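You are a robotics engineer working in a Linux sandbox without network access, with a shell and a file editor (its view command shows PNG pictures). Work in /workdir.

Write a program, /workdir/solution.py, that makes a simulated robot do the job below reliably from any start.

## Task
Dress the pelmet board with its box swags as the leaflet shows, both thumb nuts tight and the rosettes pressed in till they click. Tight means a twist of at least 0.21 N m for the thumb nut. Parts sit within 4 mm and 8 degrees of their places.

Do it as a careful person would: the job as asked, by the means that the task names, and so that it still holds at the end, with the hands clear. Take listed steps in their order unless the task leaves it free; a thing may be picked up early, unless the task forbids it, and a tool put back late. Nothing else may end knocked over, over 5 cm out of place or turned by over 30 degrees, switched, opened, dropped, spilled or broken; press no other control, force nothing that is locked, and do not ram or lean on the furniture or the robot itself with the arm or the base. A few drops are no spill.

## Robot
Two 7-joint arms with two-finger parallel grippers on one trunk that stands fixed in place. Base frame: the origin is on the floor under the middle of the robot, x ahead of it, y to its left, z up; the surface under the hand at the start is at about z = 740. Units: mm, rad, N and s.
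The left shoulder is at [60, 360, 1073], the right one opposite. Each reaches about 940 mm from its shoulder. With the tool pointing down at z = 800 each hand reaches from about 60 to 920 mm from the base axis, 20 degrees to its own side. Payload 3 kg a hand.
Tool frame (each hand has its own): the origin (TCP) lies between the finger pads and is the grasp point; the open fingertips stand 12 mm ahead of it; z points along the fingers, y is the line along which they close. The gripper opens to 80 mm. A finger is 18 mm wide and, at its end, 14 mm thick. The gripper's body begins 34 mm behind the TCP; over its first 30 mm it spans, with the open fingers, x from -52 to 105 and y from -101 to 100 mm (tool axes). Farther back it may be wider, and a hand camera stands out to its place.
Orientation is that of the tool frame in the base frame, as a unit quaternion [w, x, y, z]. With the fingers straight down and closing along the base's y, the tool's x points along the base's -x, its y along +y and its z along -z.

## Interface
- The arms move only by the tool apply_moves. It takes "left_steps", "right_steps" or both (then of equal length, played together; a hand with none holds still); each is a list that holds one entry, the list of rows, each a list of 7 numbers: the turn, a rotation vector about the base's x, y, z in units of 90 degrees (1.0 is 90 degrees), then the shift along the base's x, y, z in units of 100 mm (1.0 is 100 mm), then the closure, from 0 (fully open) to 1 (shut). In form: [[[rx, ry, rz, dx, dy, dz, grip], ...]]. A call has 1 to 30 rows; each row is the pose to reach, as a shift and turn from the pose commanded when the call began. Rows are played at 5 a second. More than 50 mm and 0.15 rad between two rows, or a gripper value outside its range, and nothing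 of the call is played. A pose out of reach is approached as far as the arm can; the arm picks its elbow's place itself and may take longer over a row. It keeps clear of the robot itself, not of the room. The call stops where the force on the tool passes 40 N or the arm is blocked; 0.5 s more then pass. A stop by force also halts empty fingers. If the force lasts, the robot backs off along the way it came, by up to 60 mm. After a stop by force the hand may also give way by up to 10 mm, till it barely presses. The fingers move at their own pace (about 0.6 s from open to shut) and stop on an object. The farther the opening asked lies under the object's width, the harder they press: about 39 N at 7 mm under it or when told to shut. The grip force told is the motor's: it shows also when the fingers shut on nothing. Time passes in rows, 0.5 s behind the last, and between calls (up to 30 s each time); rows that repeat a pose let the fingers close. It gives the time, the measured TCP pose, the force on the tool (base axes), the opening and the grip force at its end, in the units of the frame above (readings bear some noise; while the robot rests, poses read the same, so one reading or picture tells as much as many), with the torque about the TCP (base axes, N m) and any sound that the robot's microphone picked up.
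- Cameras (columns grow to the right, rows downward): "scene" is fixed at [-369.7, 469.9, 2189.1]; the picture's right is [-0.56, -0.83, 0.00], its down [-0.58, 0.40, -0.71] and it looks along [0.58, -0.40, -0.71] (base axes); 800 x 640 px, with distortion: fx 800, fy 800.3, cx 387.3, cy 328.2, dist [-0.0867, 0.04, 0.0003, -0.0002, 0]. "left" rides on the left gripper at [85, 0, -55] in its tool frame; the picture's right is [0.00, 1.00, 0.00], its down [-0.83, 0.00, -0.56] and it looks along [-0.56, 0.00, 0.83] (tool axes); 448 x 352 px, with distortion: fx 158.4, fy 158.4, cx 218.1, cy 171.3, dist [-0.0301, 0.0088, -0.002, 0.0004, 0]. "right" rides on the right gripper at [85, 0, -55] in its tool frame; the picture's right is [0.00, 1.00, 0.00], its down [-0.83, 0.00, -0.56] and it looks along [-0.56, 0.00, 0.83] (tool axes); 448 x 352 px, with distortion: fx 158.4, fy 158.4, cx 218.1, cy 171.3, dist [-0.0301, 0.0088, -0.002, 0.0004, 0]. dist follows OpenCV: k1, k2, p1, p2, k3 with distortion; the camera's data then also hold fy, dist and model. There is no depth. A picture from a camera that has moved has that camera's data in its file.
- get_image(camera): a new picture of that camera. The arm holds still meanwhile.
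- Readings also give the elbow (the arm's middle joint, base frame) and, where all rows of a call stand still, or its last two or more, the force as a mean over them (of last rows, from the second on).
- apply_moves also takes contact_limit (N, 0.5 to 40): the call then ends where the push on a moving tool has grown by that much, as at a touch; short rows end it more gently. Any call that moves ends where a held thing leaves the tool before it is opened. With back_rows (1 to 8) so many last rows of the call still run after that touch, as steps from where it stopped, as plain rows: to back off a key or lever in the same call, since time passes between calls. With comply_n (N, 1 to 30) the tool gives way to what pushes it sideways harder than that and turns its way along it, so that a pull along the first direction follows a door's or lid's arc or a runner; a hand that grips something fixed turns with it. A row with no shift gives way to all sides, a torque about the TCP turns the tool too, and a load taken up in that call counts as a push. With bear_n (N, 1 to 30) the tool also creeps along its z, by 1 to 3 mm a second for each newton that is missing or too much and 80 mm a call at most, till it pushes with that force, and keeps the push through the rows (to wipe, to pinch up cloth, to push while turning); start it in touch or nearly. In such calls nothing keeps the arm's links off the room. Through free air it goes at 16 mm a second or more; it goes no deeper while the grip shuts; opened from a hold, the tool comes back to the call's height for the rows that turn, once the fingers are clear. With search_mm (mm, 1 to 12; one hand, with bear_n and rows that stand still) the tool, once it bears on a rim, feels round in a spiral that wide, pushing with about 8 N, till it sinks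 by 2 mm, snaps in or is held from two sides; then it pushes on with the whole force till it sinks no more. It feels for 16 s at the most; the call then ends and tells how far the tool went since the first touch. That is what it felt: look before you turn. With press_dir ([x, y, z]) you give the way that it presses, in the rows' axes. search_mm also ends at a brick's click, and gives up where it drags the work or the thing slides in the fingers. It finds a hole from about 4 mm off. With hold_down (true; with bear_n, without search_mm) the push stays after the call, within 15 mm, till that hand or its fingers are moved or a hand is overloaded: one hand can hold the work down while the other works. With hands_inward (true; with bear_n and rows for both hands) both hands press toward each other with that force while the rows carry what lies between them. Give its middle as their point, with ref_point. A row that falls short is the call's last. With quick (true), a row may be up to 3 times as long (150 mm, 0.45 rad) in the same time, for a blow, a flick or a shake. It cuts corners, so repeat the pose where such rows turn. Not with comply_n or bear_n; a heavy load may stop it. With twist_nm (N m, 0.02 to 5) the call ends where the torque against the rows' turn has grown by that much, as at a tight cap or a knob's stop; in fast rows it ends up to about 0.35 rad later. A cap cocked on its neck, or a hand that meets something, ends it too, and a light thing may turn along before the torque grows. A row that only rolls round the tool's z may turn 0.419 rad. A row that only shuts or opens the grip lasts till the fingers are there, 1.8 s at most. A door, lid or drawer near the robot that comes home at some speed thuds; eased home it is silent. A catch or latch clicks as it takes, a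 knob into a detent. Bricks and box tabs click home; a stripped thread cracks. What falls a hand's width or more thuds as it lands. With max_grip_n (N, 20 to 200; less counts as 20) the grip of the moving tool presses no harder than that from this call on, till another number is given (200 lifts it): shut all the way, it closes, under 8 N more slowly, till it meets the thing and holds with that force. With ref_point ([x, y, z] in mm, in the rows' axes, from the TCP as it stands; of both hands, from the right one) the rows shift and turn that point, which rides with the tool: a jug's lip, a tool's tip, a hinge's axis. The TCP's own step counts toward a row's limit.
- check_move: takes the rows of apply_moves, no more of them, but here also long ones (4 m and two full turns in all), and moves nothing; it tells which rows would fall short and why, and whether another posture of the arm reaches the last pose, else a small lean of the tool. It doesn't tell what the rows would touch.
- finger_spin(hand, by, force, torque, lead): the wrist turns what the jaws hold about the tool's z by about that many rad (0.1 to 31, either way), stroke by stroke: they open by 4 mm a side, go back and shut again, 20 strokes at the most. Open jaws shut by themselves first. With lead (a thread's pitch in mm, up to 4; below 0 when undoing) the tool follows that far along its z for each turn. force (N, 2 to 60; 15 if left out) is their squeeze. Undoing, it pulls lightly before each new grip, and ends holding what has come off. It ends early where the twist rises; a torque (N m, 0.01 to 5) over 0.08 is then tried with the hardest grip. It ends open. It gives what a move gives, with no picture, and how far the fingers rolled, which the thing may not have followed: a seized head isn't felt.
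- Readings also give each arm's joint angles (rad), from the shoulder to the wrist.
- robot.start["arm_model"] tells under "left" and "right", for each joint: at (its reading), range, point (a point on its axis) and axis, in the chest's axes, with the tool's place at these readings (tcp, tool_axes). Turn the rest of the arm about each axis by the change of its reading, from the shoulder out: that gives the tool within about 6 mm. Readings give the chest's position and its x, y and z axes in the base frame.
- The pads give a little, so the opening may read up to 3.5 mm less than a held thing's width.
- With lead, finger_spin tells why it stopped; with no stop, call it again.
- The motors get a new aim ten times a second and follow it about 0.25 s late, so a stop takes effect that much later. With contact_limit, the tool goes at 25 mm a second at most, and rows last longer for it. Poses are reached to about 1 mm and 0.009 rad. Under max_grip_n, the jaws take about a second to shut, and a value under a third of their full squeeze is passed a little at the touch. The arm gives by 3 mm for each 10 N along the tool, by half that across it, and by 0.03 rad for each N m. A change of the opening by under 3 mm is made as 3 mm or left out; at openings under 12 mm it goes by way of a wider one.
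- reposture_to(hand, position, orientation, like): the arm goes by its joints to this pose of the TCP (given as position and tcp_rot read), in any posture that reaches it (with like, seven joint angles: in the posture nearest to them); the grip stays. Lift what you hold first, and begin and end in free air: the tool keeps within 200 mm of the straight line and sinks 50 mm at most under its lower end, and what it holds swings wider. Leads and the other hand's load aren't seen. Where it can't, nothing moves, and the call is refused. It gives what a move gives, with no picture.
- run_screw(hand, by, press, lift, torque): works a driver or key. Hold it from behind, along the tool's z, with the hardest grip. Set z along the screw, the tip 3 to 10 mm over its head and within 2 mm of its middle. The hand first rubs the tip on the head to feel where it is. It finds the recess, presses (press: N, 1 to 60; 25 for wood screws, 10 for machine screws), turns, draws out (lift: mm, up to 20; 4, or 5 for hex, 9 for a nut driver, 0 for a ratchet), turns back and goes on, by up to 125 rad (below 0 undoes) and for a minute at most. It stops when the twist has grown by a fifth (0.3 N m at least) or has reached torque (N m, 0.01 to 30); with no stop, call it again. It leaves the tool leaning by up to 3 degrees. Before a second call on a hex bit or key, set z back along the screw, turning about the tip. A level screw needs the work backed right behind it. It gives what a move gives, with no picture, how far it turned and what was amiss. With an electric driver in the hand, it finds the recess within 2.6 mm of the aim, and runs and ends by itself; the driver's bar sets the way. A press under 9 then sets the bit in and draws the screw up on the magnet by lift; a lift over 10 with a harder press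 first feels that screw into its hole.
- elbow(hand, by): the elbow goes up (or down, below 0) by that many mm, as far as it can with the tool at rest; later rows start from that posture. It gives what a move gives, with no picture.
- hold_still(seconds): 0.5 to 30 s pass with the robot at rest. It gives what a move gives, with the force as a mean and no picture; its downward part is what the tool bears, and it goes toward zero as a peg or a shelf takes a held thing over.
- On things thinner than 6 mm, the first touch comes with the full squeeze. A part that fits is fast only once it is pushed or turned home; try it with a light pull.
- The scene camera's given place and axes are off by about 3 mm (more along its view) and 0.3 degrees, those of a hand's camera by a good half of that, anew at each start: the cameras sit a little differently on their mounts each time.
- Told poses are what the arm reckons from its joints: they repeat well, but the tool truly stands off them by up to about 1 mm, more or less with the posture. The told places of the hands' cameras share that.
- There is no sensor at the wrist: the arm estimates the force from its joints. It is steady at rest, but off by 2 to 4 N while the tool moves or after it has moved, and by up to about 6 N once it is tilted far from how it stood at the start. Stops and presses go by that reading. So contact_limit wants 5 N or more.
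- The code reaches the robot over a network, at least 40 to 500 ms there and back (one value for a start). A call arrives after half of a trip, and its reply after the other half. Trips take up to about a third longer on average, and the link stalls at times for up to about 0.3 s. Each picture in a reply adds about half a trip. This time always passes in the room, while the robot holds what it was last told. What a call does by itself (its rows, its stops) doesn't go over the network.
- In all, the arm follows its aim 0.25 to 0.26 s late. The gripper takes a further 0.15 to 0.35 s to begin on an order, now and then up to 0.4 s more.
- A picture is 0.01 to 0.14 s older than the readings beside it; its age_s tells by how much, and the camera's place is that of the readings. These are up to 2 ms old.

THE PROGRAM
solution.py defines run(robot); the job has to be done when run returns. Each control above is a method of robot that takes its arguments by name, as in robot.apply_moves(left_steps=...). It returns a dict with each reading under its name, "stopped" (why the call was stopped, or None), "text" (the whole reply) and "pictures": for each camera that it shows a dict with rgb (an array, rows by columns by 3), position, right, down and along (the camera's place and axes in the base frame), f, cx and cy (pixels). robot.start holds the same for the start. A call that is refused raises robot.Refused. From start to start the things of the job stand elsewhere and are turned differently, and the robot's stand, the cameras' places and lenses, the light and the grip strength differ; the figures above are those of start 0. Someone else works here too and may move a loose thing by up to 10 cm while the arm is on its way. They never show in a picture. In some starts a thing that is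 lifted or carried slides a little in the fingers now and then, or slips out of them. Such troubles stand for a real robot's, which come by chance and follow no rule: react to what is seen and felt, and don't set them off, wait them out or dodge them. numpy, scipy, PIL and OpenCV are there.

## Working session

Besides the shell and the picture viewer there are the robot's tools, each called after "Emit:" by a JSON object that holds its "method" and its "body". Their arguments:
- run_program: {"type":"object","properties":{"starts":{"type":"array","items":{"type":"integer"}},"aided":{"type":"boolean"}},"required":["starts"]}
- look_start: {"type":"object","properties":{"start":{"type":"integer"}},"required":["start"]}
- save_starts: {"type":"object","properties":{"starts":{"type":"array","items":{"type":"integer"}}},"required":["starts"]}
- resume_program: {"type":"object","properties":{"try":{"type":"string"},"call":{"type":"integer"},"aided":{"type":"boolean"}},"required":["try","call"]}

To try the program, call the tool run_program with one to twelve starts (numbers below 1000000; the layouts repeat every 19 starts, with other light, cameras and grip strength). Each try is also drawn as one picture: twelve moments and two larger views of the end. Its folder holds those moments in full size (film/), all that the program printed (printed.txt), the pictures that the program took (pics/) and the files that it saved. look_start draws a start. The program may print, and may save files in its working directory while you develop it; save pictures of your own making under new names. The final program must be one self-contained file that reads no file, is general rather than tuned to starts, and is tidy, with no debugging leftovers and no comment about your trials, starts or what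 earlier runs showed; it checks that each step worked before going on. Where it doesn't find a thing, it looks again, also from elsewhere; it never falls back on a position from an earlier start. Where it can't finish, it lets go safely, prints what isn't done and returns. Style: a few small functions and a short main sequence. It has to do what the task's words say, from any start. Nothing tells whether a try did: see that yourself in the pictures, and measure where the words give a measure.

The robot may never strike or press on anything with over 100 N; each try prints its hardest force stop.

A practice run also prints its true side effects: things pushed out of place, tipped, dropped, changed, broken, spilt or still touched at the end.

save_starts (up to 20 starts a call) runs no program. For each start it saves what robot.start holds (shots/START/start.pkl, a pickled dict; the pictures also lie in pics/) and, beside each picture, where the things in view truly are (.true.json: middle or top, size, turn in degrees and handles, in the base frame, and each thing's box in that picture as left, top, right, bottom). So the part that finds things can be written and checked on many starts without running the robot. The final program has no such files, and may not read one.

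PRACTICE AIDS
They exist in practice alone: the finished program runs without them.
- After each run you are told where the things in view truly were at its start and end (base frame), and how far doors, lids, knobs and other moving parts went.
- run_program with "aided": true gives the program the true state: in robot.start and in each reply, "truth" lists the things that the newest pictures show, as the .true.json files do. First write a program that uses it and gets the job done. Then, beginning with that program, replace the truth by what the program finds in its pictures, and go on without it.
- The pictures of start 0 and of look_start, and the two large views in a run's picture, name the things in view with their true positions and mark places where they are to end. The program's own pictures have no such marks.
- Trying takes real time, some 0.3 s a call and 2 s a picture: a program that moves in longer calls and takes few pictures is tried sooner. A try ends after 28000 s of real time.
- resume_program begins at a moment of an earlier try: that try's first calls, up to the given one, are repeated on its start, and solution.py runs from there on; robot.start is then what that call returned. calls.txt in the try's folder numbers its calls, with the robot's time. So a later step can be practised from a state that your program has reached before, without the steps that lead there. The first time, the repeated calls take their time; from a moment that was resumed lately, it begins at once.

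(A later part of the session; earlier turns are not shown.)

```bash
cd /workdir && ls && wc -l src/*.py && cat dev/build.sh && cat dev/f.sh && cat dev/rl.sh && ls runs 2>/dev/null | tail -5
```

```text
dev
pics
runs
shots
solution.py
src
src_ctx10_start
src_ctx7_start
start0
view
   79 src/p1.py
   88 src/p1b.py
  113 src/p2.py
   27 src/p2b.py
  104 src/p2c.py
   66 src/p2d.py
  185 src/p3.py
  254 src/p4.py
  147 src/p5.py
  324 src/p6.py
 1387 total
#!/bin/sh
cd /workdir; cat src/p1.py src/p1b.py src/p2.py src/p2b.py src/p2c.py src/p2d.py src/p3.py src/p4.py src/p5.py src/p6.py > solution.py
for f in "$@"; do cat dev/$f.py >> solution.py; done
python3 -c "import ast;ast.parse(open('/workdir/solution.py').read())" && wc -l solution.py
#!/bin/sh
sed -E 's/ +/ /g; s/\.0([],])/\1/g; s/\[ /[/g; s/\. / /g; s/match v\[[0-9, ]*, ([0-9]+)\]/m v\1/; s/stopped in row//; s/the force on the tool (passed its limit|changed by as much as was asked)/FORCE/; s/\(the readings.*stop\)//' | cut -c1-${1:-170}
#!/bin/sh
# recovery lines of a run
for d in /workdir/runs/$1*; do echo "--- $(basename $d)"; grep -E "DROP|match|PLAN|!!|row [0-9]" $d/log.txt | grep -v "sink/" | sed -E 's/match v\[[0-9, ]*, ([0-9]+)\]/m v\1/; s/ +/ /g; s/\.0([],])/\1/g; s/\[ /[/g; s/\. / /g' | cut -c1-${2:-170}; done
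055_start12
055_start3
055_start6
055_start8
055_start9
```

```bash
cd /workdir && cat src/p1.py src/p1b.py src/p2.py src/p2b.py
```

```text
"""Dresses the pelmet board: swags, bell, tails, cover strip, thumb nuts, rosettes.

Poses are 4x4 matrices in the base frame (mm, degrees). In the frame of the board and of each
part, x points to the back, y along the board and z up.
"""
from collections import namedtuple
from contextlib import suppress
from itertools import product

import cv2
import numpy as np
from numpy.linalg import inv, norm
from scipy.ndimage import map_coordinates
from scipy.optimize import least_squares
from scipy.spatial import ConvexHull
from scipy.spatial.transform import Rotation


# ---------------------------------------------------------------- geometry

def pose(x=0.0, y=0.0, z=0.0, yaw=0.0, pitch=0.0):
    """A shift, then a pitch about y, then a yaw about the pitched z."""
    T = np.eye(4)
    T[:3, :3] = Rotation.from_euler('YZ', [pitch, yaw], degrees=True).as_matrix()
    T[:3, 3] = x, y, z
    return T


def twist(step):
    """The pose for a shift (mm) and a rotation vector (degrees)."""
    T = pose(*step[:3])
    T[:3, :3] = Rotation.from_rotvec(step[3:], degrees=True).as_matrix()
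    return T


def framed(origin, axes):
    T = pose(*origin)
    T[:3, :3] = Rotation.from_matrix(np.transpose(axes)).as_matrix()
    return T


def carry(T, points):
    return np.asarray(points, float) @ T[..., :3, :3].swapaxes(-1, -2) + T[..., None, :3, 3]


def gap(start, goal):
    """The shift and the turn (degrees) from one pose to another, in base axes."""
    turn = Rotation.from_matrix(goal[:3, :3] @ start[:3, :3].T).as_rotvec(degrees=True)
    return goal[:3, 3] - start[:3, 3], turn


def distance(start, goal):
    return norm(goal[:3, 3] - start[:3, 3])


def raised(T, height):
    return pose(z=height) @ T


def at_height(T, z):
    return raised(T, z - T[2, 3])


def heading(T):
    return np.degrees(np.arctan2(T[1, 0], T[0, 0]))


def box(xs, ys, zs=(0,)):
    return np.array([(x, y, z) for x in xs for y in ys for z in zs], float)


def ring(x, y, z, radius):
    a = np.linspace(0, 2 * np.pi, 20, endpoint=False)
    return np.c_[x + radius * np.cos(a), y + radius * np.sin(a), np.full_like(a, z)]


# ---------------------------------------------------------------- shapes

Outline = namedtuple('Outline', 'points colour sign')    # convex; sign -1 for a hole
# rest: the height of its origin where it is stored. body and rack: convex solids. cloth: the red of its drape.
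Kind = namedtuple('Kind', 'name shape rest body cloth rack', defaults=(None, ()))


def drapery(name, rest, length, depth, pitch, drape, cloth, rack):
    """A swag, tail or bell. The origin is on top of the plate that it hangs by, between the holes."""
    plate = box((11.2 - depth, 11.2), (-length / 2, length / 2), (0, -11.2))
    holes = [Outline(ring(0, side * pitch / 2, 0, 4.3), 'lit red', -1) for side in SIDES]
    return Kind(name, [Outline(plate, 'red', 1)] + holes, rest, [drape, plate], cloth, rack)


def moved(T, shape):
    return [outline._replace(points=carry(T, outline.points)) for outline in shape]


def slab(xs, corners):
    return np.array([(x, y, z) for x in xs for y, z in corners], float)


def peg_shape(ys):
    levels = (0, 3.8), (7.3, 3.8), (9.5, 2.6)
    return [Outline(np.vstack([ring(0, y, z, r) for z, r in levels]), 'brown', 1) for y in ys]


def strip_shape(stud=0):
    """The origin is on top, between the round holes; studs may stand out of these."""
    bores = [np.vstack([ring(0, side * STUD_Y, 0, 4.6), ring(0, side * STUD_Y, stud, 3.7)]) for side in SIDES]
    sockets = [box((-4.2, 4.2), (-4.2, 4.2)) + (SOCKET_X, side * SOCKET_Y, 0) for side in SIDES]
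    return [Outline(box((-39, 13), (-236.3, 236.3)), 'red', 1)] + [Outline(hole, 'red', -1) for hole in bores + sockets]


def rosette_shape():
    """Arm, disc and button; the origin is on the arm, over its peg."""
    def upright(*rings):
        return np.vstack([ring(0, -8.2, x, r)[:, [2, 0, 1]] for x, r in rings])
    return [Outline(box((-45, 7.4), (-6.9, 6.9)), 'gilt', 1),
            Outline(upright((-46.6, 20.5), (-51.6, 20.5)), 'gold', 1),
            Outline(upright((-55.4, 6.4), (-57.7, 3.8)), 'red', 1)]


# The board's frame has its origin on the ledge, in the middle of the row of pegs.
SIDES = 1, -1
LEDGE_Z = 924.6                      # above the floor
PEG_YS = [side * y for y in (18, 82, 146, 184, 220) for side in SIDES]
SWAG_Y, TAIL_Y = 114, 202
STUD_X, STUD_Y = 27.3, 110
SOCKET_X, SOCKET_Y = -24.8, 202.2    # the square holes, in the strip's frame
PLATE_SEAT, STRIP_SEAT = 11, 22.3    # heights of their tops over the ledge
NUT_SEAT, ROSETTE_SEAT = 15, 4       # heights of their tops over the strip

TABLE_Z = -184.6

SWAG_DRAPE = np.array([(x, y, z) for y in np.linspace(-109, 109, 7) for x in (-13, y * y / 1250 - 31.5) for z in (-12, y * y / 165 - 130)])
TAIL_DRAPE = slab((-34, -24), [(-31.5, -11), (31.5, -11), (31.5, -168), (-31.5, -82)])
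TAIL_CLOTH = slab((-32.5, -27), [(-28.5, -11), (29, -11), (29, -158), (-28.5, -80)])
BELL_CONE = np.array([(-24 - depth * np.sin(a), width * np.cos(a), z) for a in np.linspace(0, np.pi, 5)
                      for depth, width, z in ((9, 19, -11), (16, 30, -111))])
SWAG_RACK = [box((-11, 11), (y - 11, y + 11), (0, -141)) for y in (-32, 32)] + [box((-11, 35), (-45, 45), (-132, -141))]
TALL_RACK = [box((-24, 11), (-32, 32), (0, -177)), box((-24, 32), (-32, 32), (-160, -177))]

SWAG = drapery('swag', -44.3, 104.4, 34, 64, SWAG_DRAPE, SWAG_DRAPE * (0.6, 1, 1) - (7, 0, 0), SWAG_RACK)
BELL = drapery('bell', -8.3, 58, 48.4, 36, BELL_CONE, BELL_CONE, TALL_RACK)
TAILS = {side: drapery('tail', -8.3, 64.4, 50, 36, TAIL_DRAPE * (1, side, 1), TAIL_CLOTH * (1, side, 1), TALL_RACK)
         for side in SIDES}
STRIP = Kind('cover strip', strip_shape(), -164, [box((-39, 13), (-236, 236), (0, -11))])
NUT = Kind('thumb nut', [Outline(np.vstack([ring(0, 0, 0, 14.7), ring(0, 0, -9, 14.7)]), 'gold', 1),
                         Outline(ring(0, 0, 0, 3.8), 'lit gold', -1)], -171,
           [np.vstack([ring(0, 0, z, 14.7)[::2] for z in (0, -12)])])
UPTURNED_NUT = NUT._replace(shape=[Outline(np.vstack([ring(0, 0, 0, 7.5), ring(0, 0, -6.3, 14.7), ring(0, 0, -15, 14.7)]), 'gold', 1),
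                                   NUT.shape[1]])
ROSETTE = Kind('rosette', rosette_shape(), -102.3, [box((-45, 7.4), (-6.9, 6.9), (0, -3)), rosette_shape()[1].points[::2]],
               rack=[box((-56, 16), (-36, 36), (-30, -83)), box((-38, 16), (-36, 36), (-3, -83))])

# The table, the board, its stand and the battens that the strip lies on.
FIXTURES = [box((-229, 600), (-700, 650), (TABLE_Z - 60, TABLE_Z)), box((-13, 70), (-238, 238), (-60, 12)),
            box((-12, 78), (-193, 193), (TABLE_Z, -169))]
FIXTURES += [box(xs, (side * y - half, side * y + half), zs) for side in SIDES for xs, y, half, zs in (
    ((20, 46), 140, 13, (-169, -60)), ((-144, -28), 146, 11, (TABLE_Z, -175)), ((23, 32), STUD_Y, 4, (12, 39)))]

PAD_RIM = np.array([(6.2, 51, 12.5), (6.0, 40.2, 12.2), (2.4, 37, 7.0), (-0.5, 37, 2.9),
                    (-6.2, 39.6, -5.4), (-6.3, 47.9, -5.6), (-1.0, 55.6, 2.1)])
OPEN_PADS = [Outline(PAD_RIM * (1, side, 1), 'dark', 1) for side in SIDES]    # in the tool's frame
FINGER = np.vstack([box((-9, 9), (0, 14), (12, -6)), box((-9, 9), (14, 36), [-34])])
PALM = [box((-26, 26), (-101, 101), (-34, -105)), box((-54, 0), (-18, 18), (-40, -80)),
        box((62, 105), (-22, 22), (-38, -80)), box((0, 90), (-22, 22), (-70, -130)),
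        box((-48, 48), (-48, 48), (-105, -220)), np.vstack([ring(-41, -41, z, 32)[::2] for z in (-108, -150)])]
PLAY = 18      # the fingers come in so much wider than the part
WAY_IN = 45    # and from so far off


# ---------------------------------------------------------------- vision

# Mixes of red, green and blue that bring a colour out, and the range of tint that tells it from the rest.
COLOURS = {'red': (1, -1.3, 0), 'lit red': (1, -0.9, 0), 'gold': (0, 1, -1.3), 'lit gold': (0, 1, -0.8),
           'gilt': (-0.8, 1.6, -0.8), 'brown': (1, 0, -1.6), 'dark': (-0.3, -0.4, -0.3)}
TINTS = {'red': (0.05, 0.25), 'gold': (0, 0.12), 'gilt': (0.01, 0.06), 'brown': (-0.15, 0.1)}
LAST_ROW = 288    # the gripper's body hides the rows below

# How far a guess may be off: x, y, z in mm, then about x, y, z in degrees.
LYING = 4, 4, 1, 0.05, 0.05, 3
FIXED = 2, 2, 1, 0.05, 0.05, 0.1
SHIFTED = 3, 3, 3, 0.01, 0.01, 0.01
SHAKY = 2, 2, 1, 2, 2, 4
SEATED = 1, 1, 3, 0.5, 0.5, 1
HELD = 2, 0.4, 1, 0.5, 2, 0.7
FIRM = 0.05, 0.2, 0.05, 0.2, 0.05, 0.5

Fit = namedtuple('Fit', 'pose shares')


def camera_pose(picture):
    return framed(picture['position'], [picture['right'], picture['down'], picture['along']])


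class View:
    """A picture of a hand camera, balanced on the white body of the gripper."""

    def __init__(self, picture, eye_shift=(0, 0, 0), in_front=()):
        self.to_camera, self.in_front = inv(pose(*eye_shift) @ camera_pose(picture)), list(in_front)
        self.focal = np.array([picture['f'], picture['fy']])
        self.centre = np.array([picture['cx'], picture['cy']])
        self.dist = picture['dist']
        rgb = np.asarray(picture['rgb'], np.float32)
        white = rgb[310:345, 100:350].mean((0, 1))
        self.rgb = cv2.GaussianBlur(rgb / white * white.mean() / np.median(rgb[:LAST_ROW]), (0, 0), 0.6)

    def project(self, points):
        c = carry(self.to_camera, points)
        x, y = np.moveaxis(c[..., :2] / np.maximum(c[..., 2:], 1), -1, 0).clip(-2, 2)
        k1, k2, p1, p2, k3 = self.dist
        r = x * x + y * y
        bend = 1 + r * (k1 + r * (k2 + r * k3))
        return np.stack([x * bend + 2 * p1 * x * y + p2 * (r + 2 * x * x),
                         y * bend + 2 * p2 * x * y + p1 * (r + 2 * y * y)], -1) * self.focal + self.centre

    def inside(self, pixels):
        return ((pixels > 2) & (pixels < (self.rgb.shape[1] - 3, LAST_ROW))).all(-1)

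    def sample(self, pixels):
        return cv2.remap(self.rgb, pixels.astype(np.float32), None, cv2.INTER_LINEAR)

    def tint(self, points, colour):
        pixels = self.project(points)
        return tint(self.sample(pixels), colour) * self.inside(pixels)


def tint(rgb, colour):
    """How much each pixel shows a colour, from 0 to 1, whatever the brightness."""
    return np.interp(rgb @ COLOURS[colour] / (rgb.sum(-1) + 0.1), TINTS[colour], (0, 1))


def silhouette(view, outline, T):
    """Points along the outline's rim as the view sees it, with their outward normals in the picture."""
    pixels = view.project(carry(T, outline.points))
    hull = cv2.convexHull(pixels.astype(np.float32), returnPoints=False)[:, 0]
    rim = []
    for a, b in zip(hull, np.roll(hull, -1)):
        count = int(np.clip(norm(pixels[b] - pixels[a]) / 4, 1, 40))
        share = (np.arange(count)[:, None] + 0.5) / count
        start, way = outline.points[a], outline.points[b] - outline.points[a]
        rim.append(np.c_[start + share * way, np.tile(way / (norm(way) + 1e-9), (count, 1))])
    points, ways = np.hsplit(np.vstack(rim), 2)
    along = view.project(carry(T, points + ways / 10)) - view.project(carry(T, points))
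    normals = along[:, ::-1] * (1, -1) / (norm(along, axis=1)[:, None] + 1e-9)
    return points, normals


def edges(view, outline, T, span):
    """Rim points, normals, and offset and contrast of the best colour edge within span pixels of each."""
    points, normals = silhouette(view, outline, T)
    pixels = view.project(carry(T, points))
    offsets = np.arange(-span - 1, span + 1.1, 0.25)
    profile = view.sample(pixels[:, None] + normals[:, None] * offsets[:, None]) @ COLOURS[outline.colour]
    drop, offsets = outline.sign * (profile[:, :-8] - profile[:, 8:]), offsets[4:-4]
    best = (drop * (1 - 0.3 * (offsets / span) ** 2)).argmax(1)
    contrast = drop[np.arange(len(best)), best] * (best > 0) * (best < len(offsets) - 1)
    crest = np.maximum(drop - 0.7 * contrast[:, None], 0) * (abs(offsets - offsets[best, None]) < 1.6)
    seen = view.inside(pixels)
    return points[seen], normals[seen], (crest @ offsets / (crest.sum(1) + 1e-9))[seen], contrast[seen]


def fit(view, shape, guess, slack):
    """Fits a shape to the colour edges; slack is how far the guess may be off (mm, degrees, own axes).

    Returns the pose and, for each outline, the share of its rim that lies on an edge.
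    """
    step, prior = np.zeros(6), np.diag(1 / np.square(slack))
    for span in (7, 7, 5, 4, 3, 2.5, 2.5, 2.5):
        T = guess @ twist(step)
        nudged = [guess @ twist(step + nudge) for nudge in np.eye(6) / 10]
        matrix, vector, shares = prior.copy(), -prior @ step, []
        for outline in shape:
            points, normals, offset, contrast = edges(view, outline, T, span)
            pixels = view.project(carry(T, points))
            slope = 10 * np.array([((view.project(carry(N, points)) - pixels) * normals).sum(1) for N in nudged])
            weight = np.clip(contrast / 0.04 - 0.5, 0, 1) / (1 + (4 * offset / span) ** 2) ** 2
            matrix += slope * weight @ slope.T
            vector += slope * weight @ offset
            shares.append(np.sum((contrast > 0.03) & (abs(offset) < 1)) / max(len(points), 10))
        step += np.linalg.solve(matrix, vector)
    return Fit(guess @ twist(step), np.array(shares))


def stencil(shape, yaw, half, cell):
    """A plan of the shape that is positive just inside its rims and negative just outside."""
    plan = np.zeros((2 * half + 1, 2 * half + 1), np.uint8)
    for outline in shape:
        corners = np.int32(16 * (carry(pose(yaw=yaw), outline.points)[:, 1::-1] / cell + half))
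        cv2.fillConvexPoly(plan, cv2.convexHull(corners), 255 * (outline.sign > 0), cv2.LINE_AA, 4)
    return np.float32(plan) - cv2.GaussianBlur(np.float32(plan), (0, 0), 2.5)


def search(view, shape, frame, xs, ys, yaws, cell=2.0):
    """Fits of a shape that lies level in an area of the frame's plane, the best first."""
    half = int(max(norm(outline.points[:, :2], axis=1).max() for outline in shape) / cell) + 8
    axes = [np.arange(min(ends) - half * cell, max(ends) + half * cell, cell) for ends in (xs, ys)]
    grid = np.stack(np.meshgrid(*axes, [0.0], indexing='ij'), -1)[:, :, 0]
    tint = np.float32(view.tint(carry(frame, grid), shape[0].colour))
    scores = np.array([cv2.matchTemplate(tint, stencil(shape, yaw, half, cell), cv2.TM_CCORR) for yaw in yaws])
    grid, best, fits = grid[half:-half, half:-half], scores.max(0), []
    for _ in range(5):
        i, k = np.unravel_index(best.argmax(), best.shape)
        guess = frame @ pose(*grid[i, k], yaw=yaws[scores[:, i, k].argmax()])
        found = fit(view, shape, guess, LYING)
        if all(distance(found.pose, other.pose) > 20 for other in fits):
            fits.append(found)
        best[norm(grid - grid[i, k], axis=-1) < 22] = -np.inf
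    return sorted(fits, key=lambda found: -found.shares.mean())
```

```bash
cd /workdir && cat src/p2c.py src/p2d.py src/p3.py
```

```text
def blot(canvas, pixels, value=1):
    cv2.fillConvexPoly(canvas, cv2.convexHull(np.int32(16 * pixels)), value, shift=4)


def clues(view, kind, known):
    """For each pixel, from -1 to 1, whether it shows a part's colour and whether a lining; 0 where known solids explain it."""
    explained = np.zeros(view.rgb.shape[:2], np.uint8)
    explained[LAST_ROW:] = 1
    for solid in known + view.in_front:
        blot(explained, view.project(np.linspace(solid, solid[:, None], 9).reshape(-1, 3)))
    brass = tint(view.rgb, 'gold') * tint(view.rgb, 'gilt')
    coloured = np.minimum(2 * (tint(view.rgb, 'red') if kind.shape[0].colour == 'red' else brass), 1)
    cream = np.interp(view.rgb @ (0.5, 0.5, -1) / (view.rgb.sum(-1) + 0.1), (-0.005, 0.012, 0.04, 0.06), (-1, 1, 1, 0))
    return np.float32([2 * coloured - 1, cream / 2 - coloured]) * (1 - cv2.dilate(explained, np.ones((5, 5))))


def tally(view, clue, kind, poses):
    """For each pose of a part, the sum of the clues under it and the most that they could give. Nearness gains nothing."""
    drape = kind.body[0] if kind.cloth is None else kind.cloth
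    lining = drape[drape[:, 0] > drape[:, 0].max() - 0.1]
    fronts, backs, *others = [view.project(carry(poses, solid)) for solid in (drape, lining, *kind.body[1:])]
    from_behind = inv(view.to_camera @ poses)[:, 0, 3] > lining[0, 0]
    sums = []
    for index in range(len(poses)):
        canvas = np.zeros(clue.shape[1:], np.uint8)
        blot(canvas, fronts[index])
        if kind.cloth is not None and from_behind[index]:
            blot(canvas, backs[index], 2)
        for pixels in others:
            blot(canvas, pixels[index])
        x, y, width, height = cv2.boundingRect(canvas)
        area = np.s_[y:y + height, x:x + width]
        front, back = clue[0][area][canvas[area] == 1], clue[1][area][canvas[area] == 2]
        sums.append((front.sum() + back.sum(), len(front) + len(back) / 2))
    away = norm(carry(view.to_camera @ poses, [middle(kind)]), axis=-1)
    return np.array(sums) * np.minimum(away / 350, 1) ** 2


def middle(kind):
    corners = np.vstack(kind.body)
    return (corners.min(0) + corners.max(0)) / 2


def jolt(poses, kind, spread, random):
    """The poses, each shifted and turned at random about the part's middle."""
    centre, steps = middle(kind), np.tile(np.eye(4), (len(poses), 1, 1))
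    size = spread * random.uniform(0.2, 1, (len(poses), 1))
    steps[:, :3, :3] = Rotation.from_rotvec(size * random.normal(size=(len(poses), 3)), degrees=True).as_matrix()
    steps[:, :3, 3] = centre - steps[:, :3, :3] @ centre + 0.7 * size * random.normal(size=(len(poses), 3))
    return poses @ steps


def match(sights, kind, poses, ground=(), spread=30):
    """Improves guesses at the pose of a part that may rest on some solids. Returns the best and its fit, up to 1."""
    def score(poses, size):
        astray = (abs(clearance(kind.body, poses, ground)) - 3).clip(0) if ground else 0
        sums, most = sum(tally(view, clue, kind, poses) for view, clue in sights).T
        return sums - most * astray / (12 + size), most

    random, scores = np.random.default_rng(), score(poses, spread)[0]
    sizes = np.r_[np.geomspace(spread, spread / 5, 14), np.geomspace(spread / 2, 1.5, 22)]
    for kept, size in zip(np.geomspace(min(len(poses), 300), 2, len(sizes)).astype(int), sizes):
        best = np.argsort(-scores)[:kept]
        trials = jolt(np.repeat(poses[best], max(400 // kept, 8), 0), kind, size, random).reshape(kept, -1, 4, 4)
        trials[:, 0] = poses[best]
        scores = score(trials.reshape(-1, 4, 4), size)[0].reshape(kept, -1)
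        poses, scores = trials[np.arange(kept), scores.argmax(1)], scores.max(1)
    best = poses[scores.argmax()]
    return best, scores.max() / (score(best[None], 0)[1][0] + 100)


def recheck(kind, part, sights, plane):
    """The pose of a part that may have slid a little in the xy plane of a frame; the last sight is from close by."""
    def posed(steps):
        return plane @ np.array([twist(step * (6, 6, 1, 2, 2, 6)) for step in steps]) @ inv(plane) @ part

    random, step = np.random.default_rng(), np.zeros(6)
    weights = [1 / (tally(view, clue, kind, part[None])[0, 1] + 100) / len(sights) for view, clue in sights]
    for size in np.geomspace(1.5, 0.1, 10):
        steps = np.r_[[step], step + size * random.normal(size=(80, 6))]
        fits = sum(weight * tally(view, clue, kind, posed(steps))[:, 0] for weight, (view, clue) in zip(weights, sights))
        step = steps[(fits - 0.008 * np.square(steps).sum(1)).argmax()]
    view, (coloured, _) = sights[-1]
    if tally(view, np.array([coloured, 0 * coloured]), kind, posed([step]))[0, 0] < 0:
        raise Trouble(f'the {kind.name} is not where it was')
    return posed([step])[0]


def guesses(sights, kind, spots, count=8000):
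    """Poses of a part, half of them flat on a side, with one of its solids on a spot that shows its colour well."""
    random = np.random.default_rng()
    votes = sum(map_coordinates(cv2.dilate(clue[0], np.ones((3, 3))), view.project(spots).T[::-1], order=0) for view, clue in sights)
    spots = spots[np.argsort(-votes)[np.geomspace(8, 300, count).astype(int) - 8]]
    ups = random.normal(size=(count, 3))
    ups[::2] = -random.choice(ConvexHull(np.vstack(kind.body)).equations[:, :3], count // 2)
    aheads = np.cross(ups, random.normal(size=(count, 3)))
    axes = np.stack([aheads, np.cross(ups, aheads), ups], 1)
    poses = np.tile(np.eye(4), (count, 1, 1))
    poses[:, :3, :3] = axes / norm(axes, axis=2, keepdims=True)
    centres = random.choice([solid.mean(0) for solid in kind.body], count)
    poses[:, :3, 3] = spots - carry(poses, centres[:, None])[:, 0]
    return poses


# ---------------------------------------------------------------- grips and collisions

def fingers(opening):
    finger = FINGER + np.multiply.outer(opening / 2, (0, 1, 0))[..., None, :]
    return [finger, finger * (1, -1, 1)]


def hand(width):
    """The solids that a hand sweeps as it comes in to grip something that wide."""
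    solids = fingers(np.minimum(width + PLAY, 80)) + PALM
    return [np.concatenate([solid, solid - (0, 0, WAY_IN)], -2) for solid in solids]


def facings(solid):
    normals = ConvexHull(solid.reshape(-1, *solid.shape[-2:])[0]).equations[:, :3]
    return np.unique((normals * np.sign(normals @ (1, 2.3, 4.7))[:, None]).round(3), axis=0)


def clearance(solids, poses, obstacles):
    """For each pose of the solids, how far they keep from the obstacles (up to 15 mm; below 0 where they overlap)."""
    least = np.full(len(poses), 15.0)
    for solid in solids:
        corners, own = carry(poses, solid), facings(solid) @ poses[:, :3, :3].swapaxes(1, 2)
        for obstacle in obstacles:
            apart = np.maximum(corners.min(1) - obstacle.max(0), obstacle.min(0) - corners.max(1)).max(1)
            near = np.flatnonzero((apart < least) & (least > -10))
            if len(near):
                other = np.tile(facings(obstacle), (len(near), 1, 1))
                crossed = np.cross(own[near, :, None], other[:, None]).reshape(len(near), -1, 3)
                ways = np.concatenate([own[near], other, crossed + 1e-6], 1).swapaxes(1, 2)
                ways /= norm(ways, axis=1, keepdims=True)
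                a, b = corners[near] @ ways, obstacle @ ways
                least[near] = np.minimum(least[near], np.maximum(a.min(1) - b.max(1), b.min(1) - a.max(1)).max(1))
    return least


def pinches(solid):
    """Places where the pads can take a solid: the axis that they close along, the middle, the width, whether it is square."""
    low, size, planes = solid.min(0), np.ptp(solid, axis=0), ConvexHull(solid).equations
    cells = low + box(*[np.arange(1, length, 2) for length in size])
    cells = cells[(cells @ planes[:, :3].T + planes[:, 3]).max(1) < 0]
    for axis in np.flatnonzero(size < 68):
        across = np.arange(3) != axis
        for spot in low + size * box(*[(np.arange(count) + 0.5) / count for count in across * (size // 42) * 2 + 1]):
            aside = abs(cells - spot)[:, across].max(1)
            if aside.min() < 1.5:
                pinched, beside = cells[aside < 8], cells[aside < 16, axis]
                width = np.ptp(pinched[:, axis])
                spot[axis] = pinched[:, axis].min() + width / 2
                if np.ptp(beside) < width + 5 and np.ptp(pinched, axis=0)[across].max() > 11:
                    yield axis, spot, width + 2, 8 * len(pinched) > 0.88 * np.prod(np.ptp(pinched, axis=0) + 2)


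def any_grips(kind):
    """Tool poses, widths and firmness of all grips on a part that a hand can take without running into it.

    The soft rosette gives way lengthwise, and its thin faces can't be felt in the fingers.
    """
    grips = [(framed(spot, np.roll(np.diag([side, side, 1]), axis - 1, 1)) @ pose(pitch=angle) @ pose(z=-shallow), width, not shallow)
             for solid in kind.body for axis, spot, width, square in pinches(solid) if kind is not ROSETTE or axis and width > 8
             for side, angle, shallow in product(SIDES, range(0, 360, 15), (0, 7) if square else [0])]
    tools, widths, firm = map(np.array, zip(*grips))
    free = clearance(hand(widths), tools, kind.body) > 3
    return tools[free], widths[free], firm[free]


# ---------------------------------------------------------------- arms

DOWN = np.diag([-1.0, 1.0, -1.0, 1.0])    # fingers down, closing along y, the camera nearest the robot
SAFE_Z = LEDGE_Z + 110                    # from here up, hand and load clear everything on the bench
NEAREST, EASY_REACH = 320, 700
GIVE = 0.3                                # mm that the arm yields for each newton


class Trouble(Exception):
    """A step did not work."""


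class Lost(Trouble):
    """A part does not lie as it was stored."""


class Arm:
    """One arm with its gripper and camera."""

    def __init__(self, robot, name, sounds):
        self.robot, self.name, self.side, self.sounds = robot, name, 1 if name == 'left' else -1, sounds
        start = robot.start
        self.model, self.chest = start['arm_model'][name], framed(start['chest position'], start['chest axes'])
        self.shoulder, self.tip = carry(self.chest, self.model['point'])[0], framed(self.model['tcp'], self.model['tool_axes'])
        self.closure, self.load, self.wary, self.eye_errors = 0.0, None, False, []
        self.read(start)
        self.picture = start['pictures'][name]
        self.mount = inv(camera_pose(self.picture)) @ self.tool

    def read(self, reply):
        self.reply, self.opening = reply, reply[self.name + '_opening']
        self.tool = pose(*reply[self.name + '_position'])
        self.tool[:3, :3] = Rotation.from_quat(np.roll(reply[self.name + '_tcp_rot'], -1)).as_matrix()
        self.sounds.append(str(reply.get('heard')))

    def call(self, control, **arguments):
        self.read(getattr(self.robot, control)(**arguments))
        return self.reply.get('stopped')

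    def stretch(self, goal):
        """How far the wrist has to be from the shoulder for this pose of the tool."""
        wrist = goal[:3, 3] - 207 * goal[:3, 2] - self.shoulder
        along = wrist @ goal[:3, 2]
        return np.hypot(norm(wrist - along * goal[:3, 2]) - 88, along)

    def tool_at(self, angles):
        T = self.chest
        for point, axis, turn in zip(self.model['point'], self.model['axis'], angles - self.model['at']):
            joint = np.eye(4)
            joint[:3, :3] = cv2.Rodrigues(turn * np.array(axis))[0]
            joint[:3, 3] = point - joint[:3, :3] @ point
            T = T @ joint
        return T @ self.tip

    def posture(self, goal, last=None):
        """Joint angles that reach a pose with ease, close to the last ones if these are given; or None."""
        def miss(angles):
            return np.r_[((self.tool_at(angles) - goal)[:3] * (50, 50, 50, 1)).ravel(), 0.3 * (angles - home)[:6]]

        home, (low, high) = self.model['at'], np.transpose(self.model['range'])
        for seed in [last] if last else [home[:6] + [roll] for roll in (-2.2, 0.6)]:
            if 235 < self.stretch(goal) < EASY_REACH + 10:
                found = least_squares(miss, seed, bounds=(low + 0.2, high - 0.2), max_nfev=40)
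                if norm(found.fun[:12]) < 0.5 and abs(found.x[2]) < 1 and not (last and abs(found.x - last).max() > 1.1):
                    return found.x.tolist()

    def reaches(self, *goals):
        """Whether it can go from one of the poses to the next without changing its posture much."""
        angles = None
        return all(angles := self.posture(goal, angles) for goal in goals)

    def view(self):
        """The last picture. The open pads in it show how the camera really sits."""
        if self.opening > 79.5:
            pads = fit(View(self.picture), OPEN_PADS, self.tool @ pose(*self.eye_error()), SHIFTED)
            if pads.shares.min() > 0.55:
                self.eye_errors.append((inv(self.tool) @ pads.pose)[:3, 3])
        pads = [carry(self.tool, finger) for finger in fingers(self.opening)]
        return View(self.picture, -self.tool[:3, :3] @ self.eye_error(), pads)

    def eye_error(self):
        return np.median(self.eye_errors, axis=0) if self.eye_errors else np.zeros(3)

    def look(self):
        self.picture = self.robot.get_image(camera=self.name)['pictures'][self.name]
        self.tool = camera_pose(self.picture) @ self.mount
        return self.view()

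    def shift(self, shift=(0, 0, 0), turn=(0, 0, 0), rows=1, **options):
        """One straight move from the commanded pose; returns why it was stopped, if it was."""
        whole = np.r_[np.divide(turn, 90), np.divide(shift, 100)]
        path = [(whole * min(row / rows, 1)).tolist() + [self.closure] for row in range(1, rows + 2)]
        return self.call('apply_moves', **{self.name + '_steps': [path]}, **options)

    def move(self, goal, stride=40, **options):
        """Goes straight to a pose. Once it has run into something, it always feels its way."""
        if self.wary:
            options.setdefault('contact_limit', 20)
        for _ in range(2):
            shift, turn = gap(self.tool, goal)
            rows = int(max(norm(shift) / stride, norm(turn) / 7)) + 1
            legs = rows // 29 + 1
            for _ in range(legs):
                if stopped := self.shift(shift / legs, turn / legs, rows // legs + (legs > 1), **options):
                    self.wary |= 'passed its limit' in stopped
                    raise Trouble(stopped.split(';')[0])
            if distance(self.tool, goal) < 6:
                return
        raise Trouble(f'the {self.name} hand cannot reach')

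    def swing(self, goal):
        """Goes by the joints, a stretch at a time, through free air to a pose that may be turned any way."""
        start, end = self.reply[self.name + '_joint angles'], self.posture(goal)
        if not end:
            return self.move(goal)
        lowest = min(self.tool[2, 3], goal[2, 3])
        path = np.linspace(start, end, int(abs(np.subtract(end, start)).max()) + 2)[1:]
        for angles, T in zip(path, [*map(self.tool_at, path[:-1]), goal]):
            T = raised(T, max(lowest - T[2, 3], 0))
            turn = np.roll(Rotation.from_matrix(T[:3, :3]).as_quat(), 1)
            try:
                stopped = self.call('reposture_to', hand=self.name, position=T[:3, 3].tolist(),
                                    orientation=turn.tolist(), like=angles.tolist())
            except self.robot.Refused:
                stopped = self.move(T)
            if stopped:
                raise Trouble(stopped.split(';')[0])

    def creep(self, goal):
        """A slow move close to things, which ends at a touch."""
        self.move(goal, stride=5, contact_limit=10)

    def settle(self, goal, lever=30):
        """Takes out the last half millimetre, also for points a lever's length from the fingers."""
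        for _ in range(10):
            shift, turn = gap(self.tool, goal)
            if norm(shift[:2]) + lever * abs(np.radians(turn[2])) < 0.45:
                return
            self.shift(shift / 2, turn / 2)

    def sink(self, depth, force=7):
        """Goes down till it touches."""
        return self.shift((0, 0, -depth), rows=min(round(depth), 29), contact_limit=force)

    def bear(self, force, **options):
        """Presses straight down, then eases off."""
        if not self.shift(rows=8, bear_n=force, press_dir=[0, 0, -1], **options):
            self.shift((0, 0, force * GIVE))

    def travel(self, goal):
        """Goes up, across and down. A half turn goes the way that keeps the camera on the arm's own side."""
        self.rise()
        over = self.above(goal)
        if self.tool[2, 2] > -0.8:
            self.swing(raised(over, 60))
        elif norm(gap(self.tool, over)[1]) > 135:
            self.move(self.tool @ pose(yaw=self.side * (90 if self.camera_is_near() else -90)))
        self.move(over)
        if distance(over, goal) > 0:
            self.move(goal, stride=30, contact_limit=20)

    def above(self, T):
        """The pose at a safe height over this one, and far enough from the shoulder for the elbow to fold."""
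        out = T[:2, 3] - self.shoulder[:2]
        return pose(*out * max(NEAREST / norm(out) - 1, 0), max(SAFE_Z - T[2, 3], 0)) @ T

    def camera_is_near(self):
        return self.tool[:2, 0] @ (self.tool[:2, 3] - self.shoulder[:2]) < 0

    def rise(self):
        if self.tool[2, 3] < SAFE_Z - 5:
            self.move(self.above(self.tool))

    def park(self):
        goal = pose(*self.shoulder + (340, 200 * self.side, 110)) @ DOWN
        if distance(self.tool, goal) > 10:
            self.travel(goal)

    def open(self, opening=80):
        closure = max(1 - opening / 80, 0.0)
        if closure != self.closure:
            self.closure = closure
            self.shift()
```

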